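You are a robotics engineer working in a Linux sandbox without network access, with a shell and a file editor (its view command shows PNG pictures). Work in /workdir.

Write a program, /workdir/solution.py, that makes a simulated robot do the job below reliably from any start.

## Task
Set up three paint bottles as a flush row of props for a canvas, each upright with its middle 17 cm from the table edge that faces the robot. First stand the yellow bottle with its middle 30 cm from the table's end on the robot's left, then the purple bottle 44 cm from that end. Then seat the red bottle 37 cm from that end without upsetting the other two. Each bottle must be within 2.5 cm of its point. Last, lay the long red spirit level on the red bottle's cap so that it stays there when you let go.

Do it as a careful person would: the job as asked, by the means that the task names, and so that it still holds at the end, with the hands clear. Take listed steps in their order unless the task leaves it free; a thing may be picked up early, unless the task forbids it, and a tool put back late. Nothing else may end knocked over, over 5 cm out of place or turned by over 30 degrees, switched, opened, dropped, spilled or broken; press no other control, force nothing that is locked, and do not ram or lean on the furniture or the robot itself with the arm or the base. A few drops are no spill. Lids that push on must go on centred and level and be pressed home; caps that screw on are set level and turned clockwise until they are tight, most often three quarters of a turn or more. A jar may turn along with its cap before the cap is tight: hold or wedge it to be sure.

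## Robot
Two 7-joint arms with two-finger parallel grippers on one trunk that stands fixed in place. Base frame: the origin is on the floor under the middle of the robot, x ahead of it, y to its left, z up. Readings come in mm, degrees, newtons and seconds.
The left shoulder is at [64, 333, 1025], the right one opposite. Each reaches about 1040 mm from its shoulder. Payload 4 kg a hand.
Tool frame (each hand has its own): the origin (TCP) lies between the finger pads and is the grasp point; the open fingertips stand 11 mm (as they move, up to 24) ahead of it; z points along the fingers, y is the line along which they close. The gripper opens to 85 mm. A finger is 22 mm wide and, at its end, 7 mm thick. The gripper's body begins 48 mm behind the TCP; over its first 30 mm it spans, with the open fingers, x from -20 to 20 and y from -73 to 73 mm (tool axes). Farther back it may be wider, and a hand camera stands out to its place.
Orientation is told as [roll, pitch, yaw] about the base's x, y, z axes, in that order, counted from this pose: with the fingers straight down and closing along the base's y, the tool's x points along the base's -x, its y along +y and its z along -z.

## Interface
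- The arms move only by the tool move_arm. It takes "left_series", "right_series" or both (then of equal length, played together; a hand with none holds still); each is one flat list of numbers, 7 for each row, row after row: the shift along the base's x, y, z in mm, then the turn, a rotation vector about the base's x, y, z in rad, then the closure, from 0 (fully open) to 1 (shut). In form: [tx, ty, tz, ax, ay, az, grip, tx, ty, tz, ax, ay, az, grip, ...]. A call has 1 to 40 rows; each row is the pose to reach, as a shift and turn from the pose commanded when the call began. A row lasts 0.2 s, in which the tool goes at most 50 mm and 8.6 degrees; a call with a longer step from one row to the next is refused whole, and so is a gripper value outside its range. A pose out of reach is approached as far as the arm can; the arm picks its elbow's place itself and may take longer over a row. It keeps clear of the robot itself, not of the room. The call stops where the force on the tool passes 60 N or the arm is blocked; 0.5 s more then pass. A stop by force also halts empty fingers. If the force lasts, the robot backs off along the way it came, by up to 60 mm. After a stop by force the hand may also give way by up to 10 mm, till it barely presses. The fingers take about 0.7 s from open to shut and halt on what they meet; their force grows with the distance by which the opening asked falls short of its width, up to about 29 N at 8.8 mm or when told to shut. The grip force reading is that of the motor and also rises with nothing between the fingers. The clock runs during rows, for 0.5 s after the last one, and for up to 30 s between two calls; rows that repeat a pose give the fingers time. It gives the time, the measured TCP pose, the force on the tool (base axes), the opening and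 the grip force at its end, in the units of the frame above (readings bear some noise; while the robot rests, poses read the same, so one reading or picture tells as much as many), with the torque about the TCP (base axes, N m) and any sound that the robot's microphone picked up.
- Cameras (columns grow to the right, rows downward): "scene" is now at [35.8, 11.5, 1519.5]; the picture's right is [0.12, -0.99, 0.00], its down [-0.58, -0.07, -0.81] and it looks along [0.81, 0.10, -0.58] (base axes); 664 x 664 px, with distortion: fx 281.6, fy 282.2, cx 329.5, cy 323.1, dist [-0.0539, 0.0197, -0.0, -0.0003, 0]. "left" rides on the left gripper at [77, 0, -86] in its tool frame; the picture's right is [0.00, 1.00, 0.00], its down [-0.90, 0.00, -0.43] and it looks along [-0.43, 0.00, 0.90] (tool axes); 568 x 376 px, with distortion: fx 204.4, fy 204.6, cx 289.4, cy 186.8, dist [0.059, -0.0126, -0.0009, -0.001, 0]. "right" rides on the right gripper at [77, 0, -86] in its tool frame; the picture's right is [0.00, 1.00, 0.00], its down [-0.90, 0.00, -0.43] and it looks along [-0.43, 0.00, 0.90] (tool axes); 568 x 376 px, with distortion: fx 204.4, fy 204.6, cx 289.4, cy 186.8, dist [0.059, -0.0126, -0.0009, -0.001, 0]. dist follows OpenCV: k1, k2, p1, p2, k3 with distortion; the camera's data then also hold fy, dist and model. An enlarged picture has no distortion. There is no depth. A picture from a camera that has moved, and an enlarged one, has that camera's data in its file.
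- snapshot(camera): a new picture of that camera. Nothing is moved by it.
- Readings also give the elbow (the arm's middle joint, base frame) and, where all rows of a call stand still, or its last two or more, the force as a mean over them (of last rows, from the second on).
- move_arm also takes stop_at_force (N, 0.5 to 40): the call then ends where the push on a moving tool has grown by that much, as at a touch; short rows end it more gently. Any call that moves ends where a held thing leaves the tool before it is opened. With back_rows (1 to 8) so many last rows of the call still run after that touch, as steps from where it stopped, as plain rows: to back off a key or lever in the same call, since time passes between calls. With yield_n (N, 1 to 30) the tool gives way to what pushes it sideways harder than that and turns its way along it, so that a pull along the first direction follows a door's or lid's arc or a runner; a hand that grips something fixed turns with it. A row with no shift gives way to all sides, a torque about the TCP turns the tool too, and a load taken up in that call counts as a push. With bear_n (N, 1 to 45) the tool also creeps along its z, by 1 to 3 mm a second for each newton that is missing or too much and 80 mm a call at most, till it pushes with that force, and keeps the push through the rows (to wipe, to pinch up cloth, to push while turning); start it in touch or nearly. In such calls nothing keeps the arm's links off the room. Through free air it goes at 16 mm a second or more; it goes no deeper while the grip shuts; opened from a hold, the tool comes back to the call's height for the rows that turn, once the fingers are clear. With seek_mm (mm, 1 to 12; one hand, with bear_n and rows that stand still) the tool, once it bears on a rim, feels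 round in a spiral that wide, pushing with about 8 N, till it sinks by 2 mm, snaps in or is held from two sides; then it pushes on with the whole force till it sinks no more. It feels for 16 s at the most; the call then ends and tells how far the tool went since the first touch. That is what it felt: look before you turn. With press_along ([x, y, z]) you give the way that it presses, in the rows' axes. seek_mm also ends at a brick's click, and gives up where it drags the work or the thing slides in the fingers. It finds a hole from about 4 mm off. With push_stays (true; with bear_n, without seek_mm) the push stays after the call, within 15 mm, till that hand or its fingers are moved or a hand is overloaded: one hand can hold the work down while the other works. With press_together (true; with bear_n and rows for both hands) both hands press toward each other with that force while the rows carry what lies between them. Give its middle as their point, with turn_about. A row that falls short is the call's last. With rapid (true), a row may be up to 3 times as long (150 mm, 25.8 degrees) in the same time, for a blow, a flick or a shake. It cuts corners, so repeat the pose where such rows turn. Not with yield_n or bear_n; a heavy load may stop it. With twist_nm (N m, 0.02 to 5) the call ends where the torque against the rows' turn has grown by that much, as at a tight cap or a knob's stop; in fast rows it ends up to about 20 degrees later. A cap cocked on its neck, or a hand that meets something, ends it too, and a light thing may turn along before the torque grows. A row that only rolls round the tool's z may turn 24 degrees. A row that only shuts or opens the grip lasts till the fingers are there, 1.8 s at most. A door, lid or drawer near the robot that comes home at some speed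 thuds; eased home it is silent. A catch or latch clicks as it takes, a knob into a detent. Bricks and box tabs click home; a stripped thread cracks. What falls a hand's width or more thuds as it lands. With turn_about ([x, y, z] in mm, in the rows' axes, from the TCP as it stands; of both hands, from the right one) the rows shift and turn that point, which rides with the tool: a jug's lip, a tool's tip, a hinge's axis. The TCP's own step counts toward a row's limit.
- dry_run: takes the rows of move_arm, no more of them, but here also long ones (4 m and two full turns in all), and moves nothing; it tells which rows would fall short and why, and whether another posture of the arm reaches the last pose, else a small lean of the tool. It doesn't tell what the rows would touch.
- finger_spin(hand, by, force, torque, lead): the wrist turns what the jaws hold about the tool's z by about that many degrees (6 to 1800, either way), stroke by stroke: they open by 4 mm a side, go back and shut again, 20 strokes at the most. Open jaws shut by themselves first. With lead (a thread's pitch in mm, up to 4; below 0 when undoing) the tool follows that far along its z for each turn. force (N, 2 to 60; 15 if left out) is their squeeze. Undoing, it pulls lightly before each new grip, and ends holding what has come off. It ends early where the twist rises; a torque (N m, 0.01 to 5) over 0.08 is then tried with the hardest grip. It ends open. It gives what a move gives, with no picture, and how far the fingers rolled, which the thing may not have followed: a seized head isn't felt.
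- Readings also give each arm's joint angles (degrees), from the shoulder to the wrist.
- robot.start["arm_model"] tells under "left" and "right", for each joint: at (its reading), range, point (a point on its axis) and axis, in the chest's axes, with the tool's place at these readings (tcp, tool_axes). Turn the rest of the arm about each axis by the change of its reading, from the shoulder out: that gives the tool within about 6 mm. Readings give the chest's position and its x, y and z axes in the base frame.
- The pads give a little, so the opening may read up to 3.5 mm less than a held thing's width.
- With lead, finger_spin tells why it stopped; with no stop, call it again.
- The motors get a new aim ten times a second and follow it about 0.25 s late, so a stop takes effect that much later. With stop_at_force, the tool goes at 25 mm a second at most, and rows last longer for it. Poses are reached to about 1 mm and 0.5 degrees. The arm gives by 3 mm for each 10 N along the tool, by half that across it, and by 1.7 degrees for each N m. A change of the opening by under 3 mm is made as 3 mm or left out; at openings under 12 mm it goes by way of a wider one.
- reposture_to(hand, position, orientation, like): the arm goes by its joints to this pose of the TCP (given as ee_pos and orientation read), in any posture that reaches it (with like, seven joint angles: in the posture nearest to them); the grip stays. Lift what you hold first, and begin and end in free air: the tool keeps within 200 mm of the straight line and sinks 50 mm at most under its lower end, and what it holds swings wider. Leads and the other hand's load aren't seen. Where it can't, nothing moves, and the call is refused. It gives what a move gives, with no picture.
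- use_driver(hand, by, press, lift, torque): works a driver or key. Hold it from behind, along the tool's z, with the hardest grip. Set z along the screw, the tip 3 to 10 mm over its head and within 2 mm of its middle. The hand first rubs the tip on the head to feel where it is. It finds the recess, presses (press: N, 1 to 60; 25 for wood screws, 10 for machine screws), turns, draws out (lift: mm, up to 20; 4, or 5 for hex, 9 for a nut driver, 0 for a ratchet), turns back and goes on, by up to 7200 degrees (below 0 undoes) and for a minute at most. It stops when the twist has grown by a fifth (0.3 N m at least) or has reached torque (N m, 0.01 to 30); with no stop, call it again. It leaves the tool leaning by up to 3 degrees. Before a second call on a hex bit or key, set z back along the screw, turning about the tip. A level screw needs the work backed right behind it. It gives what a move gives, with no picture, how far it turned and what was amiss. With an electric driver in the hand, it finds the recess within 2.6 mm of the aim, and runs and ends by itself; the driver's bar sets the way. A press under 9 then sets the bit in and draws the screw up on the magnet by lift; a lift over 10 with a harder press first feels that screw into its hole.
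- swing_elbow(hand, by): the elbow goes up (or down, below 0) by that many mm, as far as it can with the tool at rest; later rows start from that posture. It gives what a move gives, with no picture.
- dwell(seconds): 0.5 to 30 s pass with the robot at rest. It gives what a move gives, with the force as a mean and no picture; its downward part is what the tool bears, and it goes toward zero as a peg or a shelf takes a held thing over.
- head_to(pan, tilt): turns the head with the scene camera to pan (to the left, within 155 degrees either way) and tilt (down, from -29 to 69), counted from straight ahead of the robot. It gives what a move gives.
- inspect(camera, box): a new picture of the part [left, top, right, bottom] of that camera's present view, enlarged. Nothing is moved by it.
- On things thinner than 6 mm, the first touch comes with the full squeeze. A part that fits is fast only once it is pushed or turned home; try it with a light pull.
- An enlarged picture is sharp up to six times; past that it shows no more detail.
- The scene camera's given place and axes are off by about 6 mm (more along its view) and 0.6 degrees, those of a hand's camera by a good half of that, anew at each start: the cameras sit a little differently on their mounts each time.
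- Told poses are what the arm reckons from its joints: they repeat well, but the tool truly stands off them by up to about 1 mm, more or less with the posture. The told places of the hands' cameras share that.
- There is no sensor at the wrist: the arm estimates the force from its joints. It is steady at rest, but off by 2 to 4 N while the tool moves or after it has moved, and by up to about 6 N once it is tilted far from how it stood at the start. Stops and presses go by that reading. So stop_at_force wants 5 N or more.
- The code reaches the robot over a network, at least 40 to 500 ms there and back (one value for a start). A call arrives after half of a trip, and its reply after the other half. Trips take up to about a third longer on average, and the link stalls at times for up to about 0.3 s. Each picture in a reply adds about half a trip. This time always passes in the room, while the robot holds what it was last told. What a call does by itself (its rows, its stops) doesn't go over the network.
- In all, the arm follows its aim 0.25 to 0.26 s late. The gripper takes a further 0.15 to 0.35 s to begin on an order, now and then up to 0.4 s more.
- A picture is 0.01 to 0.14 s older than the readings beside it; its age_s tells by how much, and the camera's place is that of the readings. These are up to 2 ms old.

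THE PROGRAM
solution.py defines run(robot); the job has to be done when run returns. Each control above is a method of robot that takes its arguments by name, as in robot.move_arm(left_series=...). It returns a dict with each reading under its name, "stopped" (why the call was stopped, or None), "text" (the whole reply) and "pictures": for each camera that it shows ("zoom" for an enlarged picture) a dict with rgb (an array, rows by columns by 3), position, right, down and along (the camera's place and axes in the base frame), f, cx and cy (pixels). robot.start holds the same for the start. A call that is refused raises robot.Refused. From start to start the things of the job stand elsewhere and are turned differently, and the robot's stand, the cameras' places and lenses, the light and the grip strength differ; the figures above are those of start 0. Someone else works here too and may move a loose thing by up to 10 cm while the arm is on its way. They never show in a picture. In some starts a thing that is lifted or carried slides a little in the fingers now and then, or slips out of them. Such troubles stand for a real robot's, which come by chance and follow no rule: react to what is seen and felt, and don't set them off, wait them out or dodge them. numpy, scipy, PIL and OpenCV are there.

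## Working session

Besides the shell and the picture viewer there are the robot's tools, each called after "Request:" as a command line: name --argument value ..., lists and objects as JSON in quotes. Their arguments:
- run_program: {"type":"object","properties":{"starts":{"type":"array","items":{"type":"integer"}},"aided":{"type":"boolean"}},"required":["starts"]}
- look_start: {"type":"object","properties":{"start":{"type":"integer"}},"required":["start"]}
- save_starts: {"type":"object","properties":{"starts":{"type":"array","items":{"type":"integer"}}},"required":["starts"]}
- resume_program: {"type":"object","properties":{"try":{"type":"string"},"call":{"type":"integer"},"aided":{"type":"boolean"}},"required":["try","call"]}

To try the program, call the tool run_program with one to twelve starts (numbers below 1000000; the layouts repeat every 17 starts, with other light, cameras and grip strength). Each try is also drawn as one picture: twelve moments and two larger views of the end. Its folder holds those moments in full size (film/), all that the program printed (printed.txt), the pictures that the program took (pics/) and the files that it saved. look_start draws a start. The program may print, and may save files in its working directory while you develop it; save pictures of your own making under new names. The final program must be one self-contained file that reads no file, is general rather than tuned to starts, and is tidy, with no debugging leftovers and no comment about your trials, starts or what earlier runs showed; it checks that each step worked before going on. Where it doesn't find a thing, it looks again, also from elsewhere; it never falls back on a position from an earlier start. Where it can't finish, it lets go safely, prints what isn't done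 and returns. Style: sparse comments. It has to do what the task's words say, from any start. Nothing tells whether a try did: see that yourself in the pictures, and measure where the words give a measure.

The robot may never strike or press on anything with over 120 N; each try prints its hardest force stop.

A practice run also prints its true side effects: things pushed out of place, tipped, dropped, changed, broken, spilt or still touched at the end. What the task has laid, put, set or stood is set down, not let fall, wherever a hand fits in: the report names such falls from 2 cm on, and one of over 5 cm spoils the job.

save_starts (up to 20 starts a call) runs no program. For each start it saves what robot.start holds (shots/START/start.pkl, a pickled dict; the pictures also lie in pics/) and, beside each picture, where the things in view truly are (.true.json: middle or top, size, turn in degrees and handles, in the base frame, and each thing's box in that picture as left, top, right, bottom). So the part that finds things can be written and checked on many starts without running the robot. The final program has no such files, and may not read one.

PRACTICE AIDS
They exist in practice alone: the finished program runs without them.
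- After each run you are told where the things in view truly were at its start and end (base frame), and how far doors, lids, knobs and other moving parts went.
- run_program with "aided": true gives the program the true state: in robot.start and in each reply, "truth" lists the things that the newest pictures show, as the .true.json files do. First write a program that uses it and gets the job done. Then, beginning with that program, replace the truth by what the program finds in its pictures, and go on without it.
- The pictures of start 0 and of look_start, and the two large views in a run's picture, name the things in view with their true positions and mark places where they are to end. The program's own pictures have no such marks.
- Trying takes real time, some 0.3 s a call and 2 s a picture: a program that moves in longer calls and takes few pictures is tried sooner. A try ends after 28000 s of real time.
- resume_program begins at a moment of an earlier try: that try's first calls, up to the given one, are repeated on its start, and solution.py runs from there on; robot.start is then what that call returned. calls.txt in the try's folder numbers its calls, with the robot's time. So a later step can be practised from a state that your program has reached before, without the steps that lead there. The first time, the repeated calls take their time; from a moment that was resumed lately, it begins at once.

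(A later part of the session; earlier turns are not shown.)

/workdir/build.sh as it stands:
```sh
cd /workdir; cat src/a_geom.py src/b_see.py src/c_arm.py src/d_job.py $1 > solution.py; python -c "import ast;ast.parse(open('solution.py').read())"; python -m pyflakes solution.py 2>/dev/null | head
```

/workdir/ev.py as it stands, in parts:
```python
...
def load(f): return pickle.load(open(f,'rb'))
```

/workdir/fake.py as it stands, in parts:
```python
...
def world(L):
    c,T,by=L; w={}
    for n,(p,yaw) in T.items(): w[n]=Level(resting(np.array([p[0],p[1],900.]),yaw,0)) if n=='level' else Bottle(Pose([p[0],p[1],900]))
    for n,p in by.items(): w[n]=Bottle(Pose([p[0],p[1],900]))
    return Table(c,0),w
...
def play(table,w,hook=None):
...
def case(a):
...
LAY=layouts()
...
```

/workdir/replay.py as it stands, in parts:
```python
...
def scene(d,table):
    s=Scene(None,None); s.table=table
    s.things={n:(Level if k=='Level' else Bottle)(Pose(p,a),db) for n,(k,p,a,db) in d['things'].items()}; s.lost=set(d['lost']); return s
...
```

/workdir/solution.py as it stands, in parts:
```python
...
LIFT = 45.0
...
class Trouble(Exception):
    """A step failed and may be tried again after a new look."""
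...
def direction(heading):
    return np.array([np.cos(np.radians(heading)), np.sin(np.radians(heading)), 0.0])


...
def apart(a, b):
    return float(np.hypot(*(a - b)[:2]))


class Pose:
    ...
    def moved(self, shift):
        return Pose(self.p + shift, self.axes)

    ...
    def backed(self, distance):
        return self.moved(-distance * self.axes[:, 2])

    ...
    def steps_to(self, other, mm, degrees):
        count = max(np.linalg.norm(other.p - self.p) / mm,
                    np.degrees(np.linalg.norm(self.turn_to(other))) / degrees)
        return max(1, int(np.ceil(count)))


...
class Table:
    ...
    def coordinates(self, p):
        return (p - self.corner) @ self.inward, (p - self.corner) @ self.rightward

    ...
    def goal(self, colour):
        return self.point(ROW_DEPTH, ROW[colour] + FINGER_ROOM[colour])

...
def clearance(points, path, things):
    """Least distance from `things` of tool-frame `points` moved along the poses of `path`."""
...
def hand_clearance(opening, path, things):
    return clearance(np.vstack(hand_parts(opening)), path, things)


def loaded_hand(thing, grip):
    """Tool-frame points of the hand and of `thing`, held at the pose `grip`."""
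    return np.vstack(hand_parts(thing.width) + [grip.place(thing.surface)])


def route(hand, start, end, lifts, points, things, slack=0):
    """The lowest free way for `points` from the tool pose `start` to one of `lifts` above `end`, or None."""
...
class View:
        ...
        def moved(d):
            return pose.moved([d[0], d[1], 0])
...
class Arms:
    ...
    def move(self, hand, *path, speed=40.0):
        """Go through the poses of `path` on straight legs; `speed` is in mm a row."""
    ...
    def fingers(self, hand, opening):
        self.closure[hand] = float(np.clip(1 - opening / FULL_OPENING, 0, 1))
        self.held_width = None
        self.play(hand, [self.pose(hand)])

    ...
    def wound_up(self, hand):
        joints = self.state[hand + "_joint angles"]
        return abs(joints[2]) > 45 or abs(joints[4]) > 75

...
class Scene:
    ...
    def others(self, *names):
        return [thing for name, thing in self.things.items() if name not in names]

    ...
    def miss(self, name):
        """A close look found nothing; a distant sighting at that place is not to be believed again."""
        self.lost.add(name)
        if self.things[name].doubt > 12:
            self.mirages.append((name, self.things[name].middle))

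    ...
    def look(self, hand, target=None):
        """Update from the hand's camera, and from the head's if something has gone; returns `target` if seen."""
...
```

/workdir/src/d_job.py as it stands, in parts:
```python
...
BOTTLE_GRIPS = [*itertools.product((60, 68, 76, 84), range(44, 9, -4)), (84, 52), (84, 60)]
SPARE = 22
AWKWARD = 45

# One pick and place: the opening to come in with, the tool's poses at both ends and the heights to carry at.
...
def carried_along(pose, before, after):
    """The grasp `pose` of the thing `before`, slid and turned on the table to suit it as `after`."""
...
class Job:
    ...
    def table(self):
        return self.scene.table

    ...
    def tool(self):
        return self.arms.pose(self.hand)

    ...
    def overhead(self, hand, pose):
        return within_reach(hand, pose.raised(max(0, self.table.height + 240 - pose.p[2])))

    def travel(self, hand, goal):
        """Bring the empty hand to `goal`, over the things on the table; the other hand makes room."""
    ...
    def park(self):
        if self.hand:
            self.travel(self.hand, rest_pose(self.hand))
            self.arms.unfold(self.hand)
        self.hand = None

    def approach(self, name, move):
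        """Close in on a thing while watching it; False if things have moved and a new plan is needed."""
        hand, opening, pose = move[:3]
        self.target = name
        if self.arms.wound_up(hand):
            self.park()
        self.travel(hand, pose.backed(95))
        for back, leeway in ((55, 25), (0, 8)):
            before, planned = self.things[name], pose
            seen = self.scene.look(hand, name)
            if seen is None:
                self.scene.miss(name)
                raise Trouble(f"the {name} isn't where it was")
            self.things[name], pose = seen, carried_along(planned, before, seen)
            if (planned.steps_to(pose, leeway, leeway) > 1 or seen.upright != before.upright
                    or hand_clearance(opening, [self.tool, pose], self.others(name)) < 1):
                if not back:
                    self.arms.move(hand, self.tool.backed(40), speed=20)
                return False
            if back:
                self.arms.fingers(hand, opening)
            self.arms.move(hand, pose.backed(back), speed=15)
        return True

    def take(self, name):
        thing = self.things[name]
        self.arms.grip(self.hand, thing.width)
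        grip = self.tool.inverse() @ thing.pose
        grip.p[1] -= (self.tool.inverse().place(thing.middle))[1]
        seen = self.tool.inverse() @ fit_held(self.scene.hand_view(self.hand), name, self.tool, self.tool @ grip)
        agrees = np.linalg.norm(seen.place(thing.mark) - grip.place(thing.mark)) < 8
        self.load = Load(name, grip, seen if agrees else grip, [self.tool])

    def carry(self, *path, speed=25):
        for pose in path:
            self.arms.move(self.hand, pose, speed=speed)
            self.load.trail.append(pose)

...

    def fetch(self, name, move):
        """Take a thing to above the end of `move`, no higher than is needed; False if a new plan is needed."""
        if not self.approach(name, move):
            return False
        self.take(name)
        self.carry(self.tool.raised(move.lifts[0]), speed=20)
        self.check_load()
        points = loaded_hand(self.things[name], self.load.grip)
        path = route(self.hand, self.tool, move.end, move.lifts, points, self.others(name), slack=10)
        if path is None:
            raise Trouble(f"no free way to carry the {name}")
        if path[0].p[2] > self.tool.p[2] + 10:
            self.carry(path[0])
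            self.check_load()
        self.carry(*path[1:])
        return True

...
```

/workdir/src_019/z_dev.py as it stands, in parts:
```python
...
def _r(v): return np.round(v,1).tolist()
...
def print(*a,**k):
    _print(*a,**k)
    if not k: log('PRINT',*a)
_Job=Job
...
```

```bash
cd /workdir && rm -rf src_021 && cp -r src src_021 && cp solution.py solution_021.py && python - <<'E'
def sub(f,a,b):
    s=open(f).read(); assert s.count(a)==1,(f,a); open(f,'w').write(s.replace(a,b))
f='src/d_job.py'
s=open(f).read()
old=s[s.index('    def approach(self'):s.index('    def take(self')]
new='''    def come_down(self, hand, goal, name):
        """Bring the hand to `goal` before a thing; after a long way, look first and give up if things have moved."""
        if self.hand != hand or apart(self.tool.p, goal.p) > 130:
            expected = self.things[name].middle
            self.travel(hand, self.overhead(hand, goal))
            self.scene.look(hand)
            if (name in self.scene.lost or apart(self.things[name].middle, expected) > 25
                    or hand_clearance(self.arms.opening(hand), [self.tool, goal], self.others()) < 0):
                return False
        self.travel(hand, goal)
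        return True

    def approach(self, name, move):
        """Close in on a thing while watching it; False if things have moved and a new plan is needed."""
        hand, opening, pose = move[:3]
        self.target, seen = name, self.things[name]
        if self.arms.wound_up(hand):
            self.park()
        if not self.come_down(hand, pose.backed(95), name):
            return False
        for back, leeway in ((55, 25), (0, 8)):
            before, planned, seen = seen, pose, self.scene.look(hand, name)
            if seen is None:
                self.scene.miss(name)
                raise Trouble(f"the {name} isn't where it was")
            self.things[name], pose = seen, carried_along(planned, before, seen)
            if (planned.steps_to(pose, leeway, leeway) > 1 or seen.upright != before.upright
                    or hand_clearance(opening, [self.tool, pose], self.others(name)) < 1):
                if not back:
                    self.arms.move(hand, self.tool.backed(40), speed=20)
                return False
            if back:
                self.arms.fingers(hand, opening)
            self.arms.move(hand, pose.backed(back), speed=15)
        return True

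'''
sub(f,old,new)
sub(f,'''    def fetch(self, name, move):
''','''    def draw_in(self, points):
        """Bring a load that hangs near the table's edge farther over the table, if there is room."""
        missing = SAFE_DEPTH - self.table.coordinates(self.tool.p)[0]
        inner = self.tool.moved(missing * self.table.inward)
        if missing > 8 and clearance(points, [self.tool, inner], self.others(self.load.name)) > 10:
            self.carry(inner, speed=20)

    def fetch(self, name, move):
''')
sub(f,'''        points = loaded_hand(self.things[name], self.load.grip)
        path = route(''','''        points = loaded_hand(self.things[name], self.load.grip)
        if move.lifts[0] >= LIFT:
            self.draw_in(points)
        path = route(''')
sub(f,'SPARE = 22\n','SPARE = 22\nSAFE_DEPTH = 78\n')
E
cat > t_draw.py <<'E'
from fake import *
_d=Job.draw_in
def d(s,points):
    a=s.table.coordinates(s.tool.p)[0]; inner=s.tool.moved((SAFE_DEPTH-a)*s.table.inward); c=clearance(points,[s.tool,inner],s.others(s.load.name)); _d(s,points)
    if s.load.name=='level': sys.stderr.write(f'depth {a:.0f}->{s.table.coordinates(s.tool.p)[0]:.0f} room {c:.0f}; ')
Job.draw_in=d
for k in sorted(LAY):
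    a,i,r=case(('plain',k,0)); print(k,r[:3],flush=True)
E
OMP_NUM_THREADS=1 python t_draw.py 2>&1 | cut -c1-150
```

```text
0 (np.True_, [], np.float64(3.5))
1 (np.True_, [], np.float64(3.5))
2 (np.True_, [], np.float64(3.5))
3 (np.True_, [], np.float64(3.5))
4 (np.True_, [], np.float64(3.4))
5 (np.True_, [], np.float64(3.5))
6 (np.True_, [], np.float64(3.5))
7 (np.True_, [], np.float64(3.5))
8 (np.True_, [], np.float64(3.5))
9 (np.True_, [], np.float64(3.5))
10 (np.True_, [], np.float64(3.5))
11 (np.True_, [], np.float64(3.5))
12 (np.True_, [], np.float64(3.5))
13 (np.True_, [], np.float64(3.5))
14 (np.True_, [], np.float64(3.5))
15 (np.True_, [], np.float64(3.5))
16 (np.True_, [], np.float64(3.5))
depth 62->78 room 27; depth 31->78 room 24; depth 24->78 room 26; depth 55->55 room 5; depth 252->252 room -2; depth 25->78 room 26; depth 63->78 room
```

```bash
cd /workdir && OMP_NUM_THREADS=1 python t_draw.py 2>&1 >/dev/null | tr ';' '\n' | nl -v0
```

```text
     0	depth 62->78 room 27
     1	 depth 31->78 room 24
     2	 depth 24->78 room 26
     3	 depth 55->55 room 5
     4	 depth 252->252 room -2
     5	 depth 25->78 room 26
     6	 depth 63->78 room 13
     7	 depth 40->78 room 24
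     8	 depth 68->78 room 22
     9	 depth 47->78 room 25
    10	 depth 42->78 room 22
    11	 depth 77->77 room 63
    12	 depth 78->78 room 31
    13	 depth 55->78 room 26
    14	 depth 32->78 room 24
    15	 depth 61->78 room 25
    16	 depth 55->78 room 26
    17	 
```

```bash
cd /workdir && python - <<'E'
def sub(f,a,b):
    s=open(f).read(); assert s.count(a)==1,(f,a); open(f,'w').write(s.replace(a,b))
f='src/d_job.py'
sub(f,'''        missing = SAFE_DEPTH - self.table.coordinates(self.tool.p)[0]
        inner = self.tool.moved(missing * self.table.inward)
        if missing > 8 and clearance(points, [self.tool, inner], self.others(self.load.name)) > 10:
            self.carry(inner, speed=20)
''','''        for depth in SAFE_DEPTHS:
            missing = depth - self.table.coordinates(self.tool.p)[0]
            inner = self.tool.moved(missing * self.table.inward)
            if missing > 8 and clearance(points, [self.tool, inner], self.others(self.load.name)) > 10:
                return self.carry(inner, speed=20)
''')
sub(f,'SAFE_DEPTH = 78\n','SAFE_DEPTHS = (78, 68, 55)\n')
E
cat > src/z_moved.py <<'E'
_done=set()
def _perturb(s,name):
    if name in _done: return
    _done.add(name); t=s.things[name]; rng=np.random.default_rng(int(abs(s.table.corner[0]*1000))%100000+len(_done))
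    for _ in range(100):
        d=direction(rng.uniform(0,360))*rng.uniform(40,100); new=type(t)(t.pose.moved(d),t.doubt)
        if clearance(new.surface,[new.pose],s.others(name))>25 and min(s.table.coordinates(new.middle))>20:
            s.things[name]=new; print('belief of',name,'shifted by',_r(d)); return
_sb,_bl=_Job.stand_bottle,_Job.balance_level
_Job.stand_bottle=lambda s,n:(_perturb(s,n),_sb(s,n))[1]
_Job.balance_level=lambda s:(_perturb(s,'level'),_bl(s))[1]
E
sh build.sh "src/z_dev.py src/z_moved.py"; tail -12 solution.py | head -3
```

```text
    spy.job=_Job(spy); return spy.job
_done=set()
def _perturb(s,name):
```

Request:
run_program --starts '[52,53,54,56,58,66]' --aided true

```text
start 52: the program ran to its end; ended at 207 s after 106 calls; force stops 0; side effects: none; picture: runs/022_start52/film.png
truly, at the start (base frame, mm): yellow paint bottle middle [675.0, 270.0, 961.0], turned -90.0 degrees; violet paint bottle middle [658.0, -175.0, 961.0], turned -157.0 degrees; red paint bottle middle [875.0, -9.0, 961.0], turned 17.0 degrees; spirit level middle [561.0, -45.0, 926.0], turned -87.0 degrees; lid middle [875.0, -9.0, 1018.0], turned 17.0 degrees; lid middle [658.0, -175.0, 1018.0], turned -157.0 degrees
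truly, at the end (base frame, mm): yellow paint bottle middle [699.0, 128.0, 961.0], turned -91.0 degrees; island front edge top [655.0, -310.0, 900.0], turned -90.0 degrees; violet paint bottle middle [698.0, -23.0, 961.0], turned -157.0 degrees; red paint bottle middle [699.0, 53.0, 961.0], turned -4.0 degrees; spirit level middle [702.0, 53.0, 1052.0], turned 0.0 degrees; lid middle [699.0, 53.0, 1018.0], turned -4.0 degrees
truly, parts that move: left island drawer slides from 0 (shut) to 400 (open) mm: 0 at the start, 0 to 0 on the way, 0 at the end
belief of yellow shifted by [-49.0, -44.4, 0.0]
belief of purple shifted by [44.7, -7.4, 0.0]
belief of red shifted by [12.8, 50.2, 0.0]
belief of level shifted by [-0.5, -76.7, 0.0]
The three bottles stand and the level lies on the red cap.

start 53: the program ran to its end; ended at 251 s after 111 calls; force stops 0; side effects: none; picture: runs/022_start53/film.png
truly, at the start (base frame, mm): yellow paint bottle middle [664.0, 220.0, 961.0], turned -90.0 degrees; island front edge top [655.0, -360.0, 900.0], turned -90.0 degrees; violet paint bottle middle [623.0, -241.0, 961.0], turned -100.0 degrees; red paint bottle middle [862.0, 24.0, 961.0], turned 65.0 degrees; spirit level middle [554.0, 0.0, 926.0], turned -90.0 degrees; lid middle [862.0, 24.0, 1018.0], turned 65.0 degrees; lid middle [623.0, -241.0, 1018.0], turned -100.0 degrees
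truly, at the end (base frame, mm): yellow paint bottle middle [699.0, 77.0, 961.0], turned -94.0 degrees; island front edge top [655.0, -360.0, 900.0], turned -90.0 degrees; violet paint bottle middle [699.0, -74.0, 961.0], turned -94.0 degrees; red paint bottle middle [700.0, 1.0, 961.0], turned 42.0 degrees; spirit level middle [699.0, 1.0, 1052.0], turned -180.0 degrees; lid middle [700.0, 1.0, 1018.0], turned 42.0 degrees
truly, parts that move: left island drawer slides from 0 (shut) to 400 (open) mm: 0 at the start, 0 to 0 on the way, 0 at the end
belief of yellow shifted by [46.4, 46.4, 0.0]
belief of purple shifted by [-20.7, -63.0, 0.0]
belief of red shifted by [-66.2, -4.9, 0.0]
belief of level shifted by [48.0, 47.0, 0.0]
The three bottles stand and the level lies on the red cap.

start 54: the program ran to its end; ended at 214 s after 109 calls; force stops 0; side effects: none; picture: runs/022_start54/film.png
truly, at the start (base frame, mm): yellow paint bottle middle [700.0, 192.0, 961.0], turned -90.0 degrees; island front edge top [655.0, -360.0, 900.0], turned -90.0 degrees; violet paint bottle middle [649.0, -238.0, 961.0], turned 44.0 degrees; red paint bottle middle [865.0, 17.0, 961.0], turned 150.0 degrees; spirit level middle [585.0, 127.0, 926.0], turned -76.0 degrees; lid middle [865.0, 17.0, 1018.0], turned 150.0 degrees; lid middle [649.0, -238.0, 1018.0], turned 44.0 degrees; lid middle [700.0, 192.0, 1018.0], turned -90.0 degrees
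truly, at the end (base frame, mm): yellow paint bottle middle [701.0, 78.0, 961.0], turned -92.0 degrees; island front edge top [655.0, -360.0, 900.0], turned -90.0 degrees; violet paint bottle middle [702.0, -71.0, 961.0], turned 49.0 degrees; red paint bottle middle [701.0, 6.0, 961.0], turned 134.0 degrees; spirit level middle [701.0, 3.0, 1052.0], turned 0.0 degrees; lid middle [701.0, 6.0, 1018.0], turned 134.0 degrees
truly, parts that move: left island drawer slides from 0 (shut) to 400 (open) mm: 0 at the start, 0 to 0 on the way, 0 at the end
belief of yellow shifted by [-35.7, -41.7, 0.0]
belief of purple shifted by [60.1, 7.6, 0.0]
belief of red shifted by [-42.8, -22.8, 0.0]
belief of level shifted by [-27.0, 41.8, 0.0]
The three bottles stand and the level lies on the red cap.

start 56: the program ran to its end; ended at 281 s after 138 calls; force stops 0; side effects: none; picture: runs/022_start56/film.png
truly, at the start (base frame, mm): yellow paint bottle middle [615.0, 270.0, 961.0], turned -90.0 degrees; island front edge top [605.0, -310.0, 900.0], turned -90.0 degrees; violet paint bottle middle [591.0, -110.0, 961.0], turned 71.0 degrees; red paint bottle middle [791.0, -2.0, 961.0], turned 76.0 degrees; spirit level middle [505.0, 50.0, 926.0], turned -90.0 degrees; lid middle [791.0, -2.0, 1018.0], turned 76.0 degrees; lid middle [591.0, -110.0, 1018.0], turned 71.0 degrees; lid middle [715.0, -270.0, 1018.0], turned -90.0 degrees; green paint bottle middle [715.0, -270.0, 961.0], turned -90.0 degrees
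truly, at the end (base frame, mm): yellow paint bottle middle [649.0, 131.0, 961.0], turned -91.0 degrees; island front edge top [605.0, -310.0, 900.0], turned -90.0 degrees; violet paint bottle middle [649.0, -21.0, 961.0], turned 59.0 degrees; red paint bottle middle [650.0, 55.0, 961.0], turned 100.0 degrees; spirit level middle [650.0, 54.0, 1052.0], turned 0.0 degrees; lid middle [650.0, 55.0, 1018.0], turned 100.0 degrees; green rag middle [814.0, -654.0, 1007.0], its own corners [[902.0, -640.0, 911.0], [722.0, -657.0, 922.0], [739.0, -658.0, 962.0], [868.0, -683.0, 988.0]], 10% lying open
truly, parts that move: left island drawer slides from 0 (shut) to 400 (open) mm: 0 at the start, 0 to 0 on the way, 0 at the end
belief of yellow shifted by [39.1, -13.6, 0.0]
belief of purple shifted by [20.5, -60.9, 0.0]
Trouble: the purple slid in the fingers
belief of red shifted by [-18.1, -83.7, 0.0]
belief of level shifted by [48.8, -7.9, 0.0]
The three bottles stand and the level lies on the red cap.

start 58: the program ran to its end; ended at 238 s after 131 calls; force stops 0; side effects: none; picture: runs/022_start58/film.png
truly, at the start (base frame, mm): yellow paint bottle middle [650.0, 240.0, 961.0], turned -90.0 degrees; island front edge top [605.0, -310.0, 900.0], turned -90.0 degrees; violet paint bottle middle [607.0, -212.0, 961.0], turned 179.0 degrees; red paint bottle middle [830.0, 17.0, 961.0], turned -102.0 degrees; spirit level middle [520.0, -18.0, 926.0], turned -91.0 degrees; lid middle [830.0, 17.0, 1018.0], turned -102.0 degrees; lid middle [607.0, -212.0, 1018.0], turned 179.0 degrees
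truly, at the end (base frame, mm): yellow paint bottle middle [651.0, 130.0, 961.0], turned -88.0 degrees; island front edge top [605.0, -310.0, 900.0], turned -90.0 degrees; violet paint bottle middle [650.0, -22.0, 961.0], turned 180.0 degrees; red paint bottle middle [650.0, 54.0, 961.0], turned -135.0 degrees; spirit level middle [651.0, 55.0, 1052.0], turned 0.0 degrees; lid middle [650.0, 54.0, 1018.0], turned -135.0 degrees; green rag middle [814.0, -654.0, 1007.0], its own corners [[902.0, -640.0, 911.0], [722.0, -657.0, 922.0], [739.0, -658.0, 962.0], [868.0, -683.0, 988.0]], 10% lying open
truly, parts that move: left island drawer slides from 0 (shut) to 400 (open) mm: 0 at the start, 0 to 0 on the way, 0 at the end
belief of yellow shifted by [67.8, 60.3, 0.0]
belief of purple shifted by [56.4, 31.9, 0.0]
belief of red shifted by [16.4, -73.6, 0.0]
belief of level shifted by [31.9, -90.1, 0.0]
Trouble: the level slid in the fingers
Trouble: stopped in row 1 (right hand): the held thing left the tool
The three bottles stand and the level lies on the red cap.

start 66: the program ran to its end; ended at 262 s after 114 calls; force stops 0; side effects: none; picture: runs/022_start66/film.png
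truly, at the start (base frame, mm): yellow paint bottle middle [562.0, 270.0, 961.0], turned -90.0 degrees; island front edge top [555.0, -310.0, 900.0], turned -90.0 degrees; violet paint bottle middle [633.0, -115.0, 961.0], turned -103.0 degrees; red paint bottle middle [742.0, 54.0, 961.0], turned -116.0 degrees; spirit level middle [491.0, -39.0, 926.0], turned 96.0 degrees; lid middle [742.0, 54.0, 1018.0], turned -116.0 degrees; lid middle [633.0, -115.0, 1018.0], turned -103.0 degrees; lid middle [662.0, -270.0, 1018.0], turned -90.0 degrees; green paint bottle middle [662.0, -270.0, 961.0], turned -90.0 degrees; lid middle [562.0, 270.0, 1018.0], turned -90.0 degrees
truly, at the end (base frame, mm): yellow paint bottle middle [599.0, 123.0, 961.0], turned -77.0 degrees; island front edge top [555.0, -310.0, 900.0], turned -90.0 degrees; violet paint bottle middle [598.0, -28.0, 961.0], turned -110.0 degrees; red paint bottle middle [599.0, 48.0, 961.0], turned -115.0 degrees; spirit level middle [597.0, 45.0, 1052.0], turned 180.0 degrees; lid middle [599.0, 48.0, 1018.0], turned -115.0 degrees; green rag middle [764.0, -654.0, 1007.0], its own corners [[852.0, -640.0, 911.0], [672.0, -657.0, 922.0], [689.0, -658.0, 962.0], [818.0, -683.0, 988.0]], 10% lying open; lid middle [727.0, 370.0, 1018.0], turned -47.0 degrees; rag box flap middle [821.0, -737.0, 1112.0], turned to 0.0 degrees (shut 0.0, open 88.0); cardboard rag box middle [760.0, -737.0, 986.0], turned -90.0 degrees; lid middle [662.0, -270.0, 1018.0], turned -90.0 degrees; used large cup middle [806.0, -530.0, 960.0], turned -90.0 degrees; blue paint bottle middle [727.0, 370.0, 961.0], turned -47.0 degrees
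truly, parts that move: rag box flap turns from 0 (shut) to 88 (open) degrees: 0 at the start, 0 to 0 on the way, 0 at the end; left island drawer slides from 0 (shut) to 400 (open) mm: 0 at the start, 0 to 0 on the way, 0 at the end
belief of yellow shifted by [9.6, 47.2, 0.0]
belief of purple shifted by [-9.4, -50.7, 0.0]
belief of red shifted by [7.1, -73.3, 0.0]
belief of level shifted by [-15.9, -95.8, 0.0]
The three bottles stand and the level lies on the red cap.
```

```bash
cd /workdir; grep -n -B22 -A42 "the level slid" runs/022_start58/log.txt | grep -v "see \(yellow\|purple\|red\)" | sed 's/ J \[[^]]*\]//' | cut -c1-175
```

```text
167-84 snapshot right
168-      see level  ([519.1, -16.9, 926.0], 'up', 5)  belief [519.1, -16.9, 926.0]
171->> balance_level []
172-85 move_arm right 169.9 [518.2, -62.3, 1018.7] [0.2, 28.1, -90.8] w 65.1 F [-0.6, -0.5, -0.2]  
173-86 snapshot right
174-      see level thorough ([520.1, -16.9, 926.0], 'up', 4)  belief [520.1, -16.9, 926.0]
177-87 move_arm right 171.6 [518.6, -61.7, 1018.9] [0.2, 28.1, -90.3] w 44.0 F [-1.3, -0.4, -0.9]  
178-88 move_arm right 173.1 [519.1, -42.9, 983.8] [0.2, 28.1, -90.8] w 44.0 F [-1.5, 2.3, 0.1]  
179-89 snapshot right
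180-      see level thorough ([520.3, -16.9, 926.0], 'up', 4)  belief [520.3, -16.9, 926.0]
181-90 move_arm right 175.4 [520.9, -17.4, 934.6] [0.0, 28.0, -90.8] w 44.0 F [-1.1, -0.4, 0.3]  
182->> take ['level']
183-91 move_arm right 177.1 [520.8, -17.4, 934.6] [0.0, 28.0, -90.8] w 21.9 F [-0.6, -0.3, 0.4]  
184-92 snapshot right
185-93 move_arm right 178.9 [520.9, -17.2, 980.9] [0.1, 28.0, -90.8] w 15.9 F [0.5, -0.1, -0.1]  
186-      T level [521.0, -18.0, 926.0] -91.0 0
187-94 snapshot right
188-      load slide 45.0 mid [521.2, -16.8, 927.3]
189:PRINT Trouble: the level slid in the fingers
190->> free_hand []
191-95 dwell right 181.0 [520.6, -17.2, 980.0] [0.0, 28.0, -90.8] w 0.0 F [0.6, 0.1, 0.3]  
192->> overview []
193-96 move_arm right 181.4 [521.1, -17.3, 981.0] [0.0, 28.0, -90.8] w 0.0 F [0.4, 0.8, 2.0] stopped in row 1 (right hand): the held thing left the tool; the commanded pose  
194-PRINT Trouble: stopped in row 1 (right hand): the held thing left the tool
195->> free_hand []
196-97 dwell right 183.0 [521.2, -17.3, 981.0] [0.0, 28.0, -90.8] w 0.0 F [0.4, 0.9, 1.9]  
197->> overview []
198-98 move_arm right 184.7 [520.1, -17.1, 1140.1] [0.1, 28.0, -90.8] w 0.0 F [1.2, 1.3, 0.3]  
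199-99 move_arm right 189.5 [440.7, -600.5, 1210.1] [-0.2, 25.1, 159.9] w 0.0 F [-1.0, 1.3, 0.0]  
200-100 reposture_to right 190.5 [439.8, -600.6, 1210.0] [-0.2, 25.1, 160.0] w 0.0 F [-0.3, 2.0, -1.1]  
201-102 inspect zoom
202-      see level thorough ([522.0, -17.9, 926.0], 'up', 21)  belief [522.0, -17.9, 926.0]
206->> balance_level []
207-103 move_arm left 197.4 [521.8, 26.0, 1139.3] [-0.2, 27.8, 89.7] w 73.2 F [-0.1, -0.3, -0.9]  
208-104 snapshot left
209-      see level  ([521.8, -16.9, 926.0], 'up', 5)  belief [521.8, -16.9, 926.0]
211-105 move_arm left 199.6 [522.7, 27.8, 1019.1] [0.2, 28.3, 89.7] w 73.2 F [0.3, -1.2, 1.1]  
212-106 snapshot left
213-      see level thorough ([520.5, -16.9, 926.0], 'up', 4)  belief [520.5, -16.9, 926.0]
216-107 move_arm left 201.3 [522.5, 27.6, 1019.3] [0.2, 28.2, 89.7] w 44.0 F [0.2, -1.0, 1.3]  
217-108 move_arm left 202.8 [520.9, 8.5, 983.6] [0.3, 28.2, 89.3] w 44.0 F [-0.1, 0.1, 1.1]  
218-109 snapshot left
219-      see level thorough ([520.4, -17.4, 926.0], 'up', 4)  belief [520.4, -17.4, 926.0]
220-110 move_arm left 205.0 [521.0, -17.5, 934.7] [-0.2, 27.7, 89.0] w 44.0 F [-0.1, 1.2, -0.1]  
221->> take ['level']
222-111 move_arm left 206.7 [521.0, -17.3, 935.2] [-0.2, 27.7, 89.0] w 21.9 F [-0.2, 1.0, -0.7]  
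223-112 snapshot left
224-113 move_arm left 208.5 [520.7, -17.3, 980.1] [-0.2, 27.6, 89.0] w 21.9 F [0.4, -0.3, -9.1]  
225-      T level [521.0, -18.0, 971.0] -91.0 0
226-114 snapshot left
227-      load slide 1.3 mid [520.7, -16.7, 969.7]
228-115 move_arm left 210.2 [559.4, -17.3, 980.0] [-0.1, 27.7, 89.1] w 21.9 F [-0.9, 0.6, -5.8]  
229-      T level [559.0, -18.0, 971.0] -91.0 0
230-116 move_arm left 212.4 [559.9, -17.5, 1107.0] [-0.2, 27.7, 89.1] w 21.9 F [-2.1, 0.2, -7.7]  
231-      T level [560.0, -18.0, 1098.0] -91.0 0
```

```bash
cd /workdir && cat > t_back.py <<'E'
from fake import *
def one(a):
    s,name,k=a; table,w=world(LAY[s]); n=[0]
    def chk(j):
        if j.load.name==name:
            n[0]+=1
            if n[0]==k: raise Trouble('slid')
    Job.check_load=chk
    return a,n[0]>=k,play(table,w)
if __name__=='__main__':
    import multiprocessing as mp
    C=[(s,n,k) for s in sorted(LAY) for n,ks in eval(sys.argv[1]).items() for k in ks]; good=tot=0
    with mp.Pool(2) as p:
        for a,hit,r in p.imap(one,C):
            if not hit: continue
            tot+=1; good+=bool(r[0] and not r[1])
            if not r[0] or r[1] or r[2]<3 or len(r[3])>6 or len(r[4])>1: print(a,bool(r[0]),r[1],float(r[2]),[t[0] for t in r[3]],r[4],flush=True)
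    print(good,'of',tot)
E
time OMP_NUM_THREADS=1 python t_back.py "{'level':(1,2,3,4),'red':(2,3),'purple':(2,)}"
```

```text
0 of 0
real	7m16.058s
user	14m24.090s
sys	0m0.164s
```

```bash
cd /workdir && sed -i 's/    return a,n\[0\]>=k,play(table,w)/    r=play(table,w); return a,n[0]>=k,r/' t_back.py && time OMP_NUM_THREADS=1 python t_back.py "{'level':(2,3,4),'red':(2,3)}"
```

```text
(4, 'level', 2) True [] 2.9 ['yl', 'pr', 'rr', 'll', 'll'] ['Trouble: slid']
55 of 55
real	5m57.680s
user	11m46.576s
sys	0m0.155s
```

```bash
cd /workdir && sh build.sh && python lint.py && awk 'length>120' solution.py | wc -l && grep -n -i -E "pickle|open\(|truth|log\(|import " solution.py; md5sum solution.py; cp solution.py solution_023.py
```

```text
attrs not defined here: ['Refused', 'absent', 'dry_run', 'dwell', 'head_to', 'inspect', 'move_arm', 'namedtuple', 'reposture_to', 'snapshot']
stored never read: set()
0
2:import collections
3:import itertools
5:import cv2
6:import numpy as np
7:from scipy.spatial.transform import Rotation
349:        redness, blueness = np.log(rgb[..., 0] / rgb[..., 1]), np.log(rgb[..., 2] / rgb[..., 1])
434:    light, best = np.log(np.clip(view.light, 0.15, 0.8)), np.zeros(3)
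9abce2b362cdee422bb737ed156296d9  solution.py
```

Request:
run_program --starts '[204,205,206,207,208,209,210,211,212]'

```text
start 204: the program ran to its end; ended at 221 s after 108 calls; force stops 0; side effects: none; picture: runs/023_start204/film.png
truly, at the start (base frame, mm): yellow paint bottle middle [754.0, 270.0, 961.0], turned -90.0 degrees; island front edge top [655.0, -310.0, 900.0], turned -90.0 degrees; violet paint bottle middle [709.0, -87.0, 961.0], turned -67.0 degrees; red paint bottle middle [927.0, -4.0, 961.0], turned 61.0 degrees; spirit level middle [592.0, 114.0, 926.0], turned 99.0 degrees; lid middle [927.0, -4.0, 1018.0], turned 61.0 degrees; lid middle [709.0, -87.0, 1018.0], turned -67.0 degrees; lid middle [754.0, 270.0, 1018.0], turned -90.0 degrees
truly, at the end (base frame, mm): yellow paint bottle middle [702.0, 126.0, 961.0], turned -92.0 degrees; island front edge top [655.0, -310.0, 900.0], turned -90.0 degrees; violet paint bottle middle [703.0, -24.0, 961.0], turned -72.0 degrees; red paint bottle middle [702.0, 52.0, 961.0], turned 45.0 degrees; spirit level middle [701.0, 49.0, 1052.0], turned 180.0 degrees; lid middle [702.0, 52.0, 1018.0], turned 45.0 degrees
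truly, parts that move: left island drawer slides from 0 (shut) to 400 (open) mm: 0 at the start, 0 to 0 on the way, 0 at the end
The three bottles stand and the level lies on the red cap.

start 205: the program ran to its end; ended at 199 s after 105 calls; force stops 0; side effects: none; picture: runs/023_start205/film.png
truly, at the start (base frame, mm): yellow paint bottle middle [675.0, 270.0, 961.0], turned -90.0 degrees; violet paint bottle middle [658.0, -175.0, 961.0], turned -157.0 degrees; red paint bottle middle [875.0, -9.0, 961.0], turned 17.0 degrees; spirit level middle [561.0, -45.0, 926.0], turned -87.0 degrees; lid middle [875.0, -9.0, 1018.0], turned 17.0 degrees; lid middle [658.0, -175.0, 1018.0], turned -157.0 degrees
truly, at the end (base frame, mm): yellow paint bottle middle [700.0, 129.0, 961.0], turned -91.0 degrees; island front edge top [655.0, -310.0, 900.0], turned -90.0 degrees; violet paint bottle middle [704.0, -21.0, 961.0], turned -152.0 degrees; red paint bottle middle [703.0, 54.0, 961.0], turned -4.0 degrees; spirit level middle [702.0, 54.0, 1052.0], turned 0.0 degrees; lid middle [703.0, 54.0, 1018.0], turned -4.0 degrees
truly, parts that move: left island drawer slides from 0 (shut) to 400 (open) mm: 0 at the start, 0 to 0 on the way, 0 at the end
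The three bottles stand and the level lies on the red cap.

start 206: the program ran to its end; ended at 206 s after 105 calls; force stops 0; side effects: none; picture: runs/023_start206/film.png
truly, at the start (base frame, mm): yellow paint bottle middle [664.0, 220.0, 961.0], turned -90.0 degrees; island front edge top [655.0, -360.0, 900.0], turned -90.0 degrees; violet paint bottle middle [623.0, -241.0, 961.0], turned -100.0 degrees; red paint bottle middle [862.0, 24.0, 961.0], turned 65.0 degrees; spirit level middle [554.0, 0.0, 926.0], turned -90.0 degrees; lid middle [862.0, 24.0, 1018.0], turned 65.0 degrees; lid middle [623.0, -241.0, 1018.0], turned -100.0 degrees
truly, at the end (base frame, mm): yellow paint bottle middle [701.0, 79.0, 961.0], turned -93.0 degrees; island front edge top [655.0, -360.0, 900.0], turned -90.0 degrees; violet paint bottle middle [702.0, -72.0, 961.0], turned -94.0 degrees; red paint bottle middle [702.0, 4.0, 961.0], turned 48.0 degrees; spirit level middle [703.0, 5.0, 1052.0], turned 0.0 degrees; lid middle [702.0, 4.0, 1018.0], turned 48.0 degrees
truly, parts that move: left island drawer slides from 0 (shut) to 400 (open) mm: 0 at the start, 0 to 0 on the way, 0 at the end
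The three bottles stand and the level lies on the red cap.

start 207: the program ran to its end; ended at 222 s after 125 calls; force stops 0; side effects: none; picture: runs/023_start207/film.png
truly, at the start (base frame, mm): yellow paint bottle middle [700.0, 192.0, 961.0], turned -90.0 degrees; island front edge top [655.0, -360.0, 900.0], turned -90.0 degrees; violet paint bottle middle [649.0, -238.0, 961.0], turned 44.0 degrees; red paint bottle middle [865.0, 17.0, 961.0], turned 150.0 degrees; spirit level middle [585.0, 127.0, 926.0], turned -76.0 degrees; lid middle [865.0, 17.0, 1018.0], turned 150.0 degrees; lid middle [649.0, -238.0, 1018.0], turned 44.0 degrees; lid middle [700.0, 192.0, 1018.0], turned -90.0 degrees
truly, at the end (base frame, mm): yellow paint bottle middle [698.0, 77.0, 961.0], turned -92.0 degrees; island front edge top [655.0, -360.0, 900.0], turned -90.0 degrees; violet paint bottle middle [699.0, -74.0, 961.0], turned 58.0 degrees; red paint bottle middle [700.0, 0.0, 961.0], turned -170.0 degrees; spirit level middle [700.0, 0.0, 1052.0], turned 0.0 degrees; lid middle [700.0, 0.0, 1018.0], turned -170.0 degrees
truly, parts that move: left island drawer slides from 0 (shut) to 400 (open) mm: 0 at the start, 0 to 0 on the way, 0 at the end
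Trouble: it slipped out of the fingers
The three bottles stand and the level lies on the red cap.

start 208: the program ran to its end; ended at 193 s after 107 calls; force stops 0; side effects: none; picture: runs/023_start208/film.png
truly, at the start (base frame, mm): yellow paint bottle middle [744.0, 220.0, 961.0], turned -90.0 degrees; violet paint bottle middle [680.0, -181.0, 961.0], turned -122.0 degrees; red paint bottle middle [868.0, 6.0, 961.0], turned -37.0 degrees; spirit level middle [746.0, 144.0, 926.0], turned 0.0 degrees; lid middle [868.0, 6.0, 1018.0], turned -37.0 degrees; lid middle [680.0, -181.0, 1018.0], turned -122.0 degrees
truly, at the end (base frame, mm): yellow paint bottle middle [699.0, 75.0, 961.0], turned -94.0 degrees; island front edge top [655.0, -360.0, 900.0], turned -90.0 degrees; violet paint bottle middle [701.0, -76.0, 961.0], turned -121.0 degrees; red paint bottle middle [700.0, 0.0, 961.0], turned -59.0 degrees; spirit level middle [699.0, 1.0, 1052.0], turned -10.0 degrees; lid middle [700.0, 0.0, 1018.0], turned -59.0 degrees
truly, parts that move: left island drawer slides from 0 (shut) to 400 (open) mm: 0 at the start, 0 to 0 on the way, 0 at the end
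The three bottles stand and the level lies on the red cap.

start 209: the program ran to its end; ended at 211 s after 104 calls; force stops 0; side effects: none; picture: runs/023_start209/film.png
truly, at the start (base frame, mm): yellow paint bottle middle [615.0, 270.0, 961.0], turned -90.0 degrees; island front edge top [605.0, -310.0, 900.0], turned -90.0 degrees; violet paint bottle middle [591.0, -110.0, 961.0], turned 71.0 degrees; red paint bottle middle [791.0, -2.0, 961.0], turned 76.0 degrees; spirit level middle [505.0, 50.0, 926.0], turned -90.0 degrees; lid middle [791.0, -2.0, 1018.0], turned 76.0 degrees; lid middle [591.0, -110.0, 1018.0], turned 71.0 degrees; lid middle [715.0, -270.0, 1018.0], turned -90.0 degrees; green paint bottle middle [715.0, -270.0, 961.0], turned -90.0 degrees
truly, at the end (base frame, mm): yellow paint bottle middle [647.0, 128.0, 961.0], turned -92.0 degrees; island front edge top [605.0, -310.0, 900.0], turned -90.0 degrees; violet paint bottle middle [644.0, -24.0, 961.0], turned 62.0 degrees; red paint bottle middle [647.0, 51.0, 961.0], turned 37.0 degrees; spirit level middle [648.0, 50.0, 1052.0], turned 179.0 degrees; lid middle [647.0, 51.0, 1018.0], turned 37.0 degrees; green rag middle [814.0, -654.0, 1007.0], its own corners [[902.0, -640.0, 911.0], [722.0, -657.0, 922.0], [739.0, -658.0, 962.0], [868.0, -683.0, 988.0]], 10% lying open
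truly, parts that move: left island drawer slides from 0 (shut) to 400 (open) mm: 0 at the start, 0 to 0 on the way, 0 at the end
The three bottles stand and the level lies on the red cap.

start 210: the program ran to its end; ended at 254 s after 115 calls; force stops 0; side effects: none; picture: runs/023_start210/film.png
truly, at the start (base frame, mm): yellow paint bottle middle [653.0, 270.0, 961.0], turned -90.0 degrees; island front edge top [555.0, -310.0, 900.0], turned -90.0 degrees; violet paint bottle middle [649.0, -206.0, 961.0], turned 93.0 degrees; red paint bottle middle [868.0, 28.0, 961.0], turned -8.0 degrees; spirit level middle [493.0, 251.0, 926.0], turned -78.0 degrees; lid middle [868.0, 28.0, 1018.0], turned -8.0 degrees; lid middle [649.0, -206.0, 1018.0], turned 93.0 degrees; lid middle [653.0, 270.0, 1018.0], turned -90.0 degrees; lid middle [753.0, -270.0, 1018.0], turned -90.0 degrees
truly, at the end (base frame, mm): yellow paint bottle middle [599.0, 124.0, 961.0], turned -92.0 degrees; island front edge top [555.0, -310.0, 900.0], turned -90.0 degrees; violet paint bottle middle [597.0, -27.0, 961.0], turned 95.0 degrees; red paint bottle middle [596.0, 48.0, 961.0], turned -32.0 degrees; spirit level middle [598.0, 48.0, 1052.0], turned 0.0 degrees; lid middle [596.0, 48.0, 1018.0], turned -32.0 degrees; green rag middle [764.0, -654.0, 1007.0], its own corners [[852.0, -640.0, 911.0], [672.0, -657.0, 922.0], [689.0, -658.0, 962.0], [818.0, -683.0, 988.0]], 10% lying open; rag box flap middle [821.0, -737.0, 1112.0], turned to 0.0 degrees (shut 0.0, open 88.0); cardboard rag box middle [760.0, -737.0, 986.0], turned -90.0 degrees; used large cup middle [806.0, -530.0, 960.0], turned -90.0 degrees
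truly, parts that move: rag box flap turns from 0 (shut) to 88 (open) degrees: 0 at the start, 0 to 0 on the way, 0 at the end; left island drawer slides from 0 (shut) to 400 (open) mm: 0 at the start, 0 to 0 on the way, 0 at the end
The three bottles stand and the level lies on the red cap.

start 211: the program ran to its end; ended at 265 s after 152 calls; force stops 0; side effects: none; picture: runs/023_start211/film.png
truly, at the start (base frame, mm): yellow paint bottle middle [650.0, 240.0, 961.0], turned -90.0 degrees; island front edge top [605.0, -310.0, 900.0], turned -90.0 degrees; violet paint bottle middle [607.0, -212.0, 961.0], turned 179.0 degrees; red paint bottle middle [830.0, 17.0, 961.0], turned -102.0 degrees; spirit level middle [520.0, -18.0, 926.0], turned -91.0 degrees; lid middle [830.0, 17.0, 1018.0], turned -102.0 degrees; lid middle [650.0, 240.0, 1018.0], turned -90.0 degrees; lid middle [607.0, -212.0, 1018.0], turned 179.0 degrees
truly, at the end (base frame, mm): yellow paint bottle middle [650.0, 127.0, 961.0], turned -87.0 degrees; island front edge top [605.0, -310.0, 900.0], turned -90.0 degrees; violet paint bottle middle [649.0, -25.0, 961.0], turned 177.0 degrees; red paint bottle middle [650.0, 51.0, 961.0], turned -134.0 degrees; spirit level middle [650.0, 52.0, 1052.0], turned 179.0 degrees; lid middle [650.0, 51.0, 1018.0], turned -134.0 degrees; green rag middle [814.0, -654.0, 1007.0], its own corners [[902.0, -640.0, 911.0], [722.0, -657.0, 922.0], [739.0, -658.0, 962.0], [868.0, -683.0, 988.0]], 10% lying open
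truly, parts that move: left island drawer slides from 0 (shut) to 400 (open) mm: 0 at the start, 0 to 0 on the way, 0 at the end
Trouble: the purple slid in the fingers
Trouble: the purple slid in the fingers
The three bottles stand and the level lies on the red cap.

start 212: the program ran to its end; ended at 344 s after 172 calls; force stops 0; side effects: none; picture: runs/023_start212/film.png
truly, at the start (base frame, mm): yellow paint bottle middle [749.0, 220.0, 961.0], turned -90.0 degrees; island front edge top [655.0, -360.0, 900.0], turned -90.0 degrees; violet paint bottle middle [711.0, -235.0, 961.0], turned 81.0 degrees; red paint bottle middle [931.0, -7.0, 961.0], turned -93.0 degrees; spirit level middle [598.0, 49.0, 926.0], turned -87.0 degrees; lid middle [931.0, -7.0, 1018.0], turned -93.0 degrees; lid middle [711.0, -235.0, 1018.0], turned 81.0 degrees
truly, at the end (base frame, mm): yellow paint bottle middle [698.0, 77.0, 961.0], turned -95.0 degrees; island front edge top [655.0, -360.0, 900.0], turned -90.0 degrees; violet paint bottle middle [698.0, -74.0, 961.0], turned 87.0 degrees; red paint bottle middle [699.0, 1.0, 961.0], turned -65.0 degrees; spirit level middle [697.0, 1.0, 1052.0], turned 0.0 degrees; lid middle [699.0, 1.0, 1018.0], turned -65.0 degrees
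truly, parts that move: left island drawer slides from 0 (shut) to 400 (open) mm: 0 at the start, 0 to 0 on the way, 0 at the end
Trouble: the red slid in the fingers
Trouble: it slipped out of the fingers
Trouble: it slipped out of the fingers
The three bottles stand and the level lies on the red cap.
```

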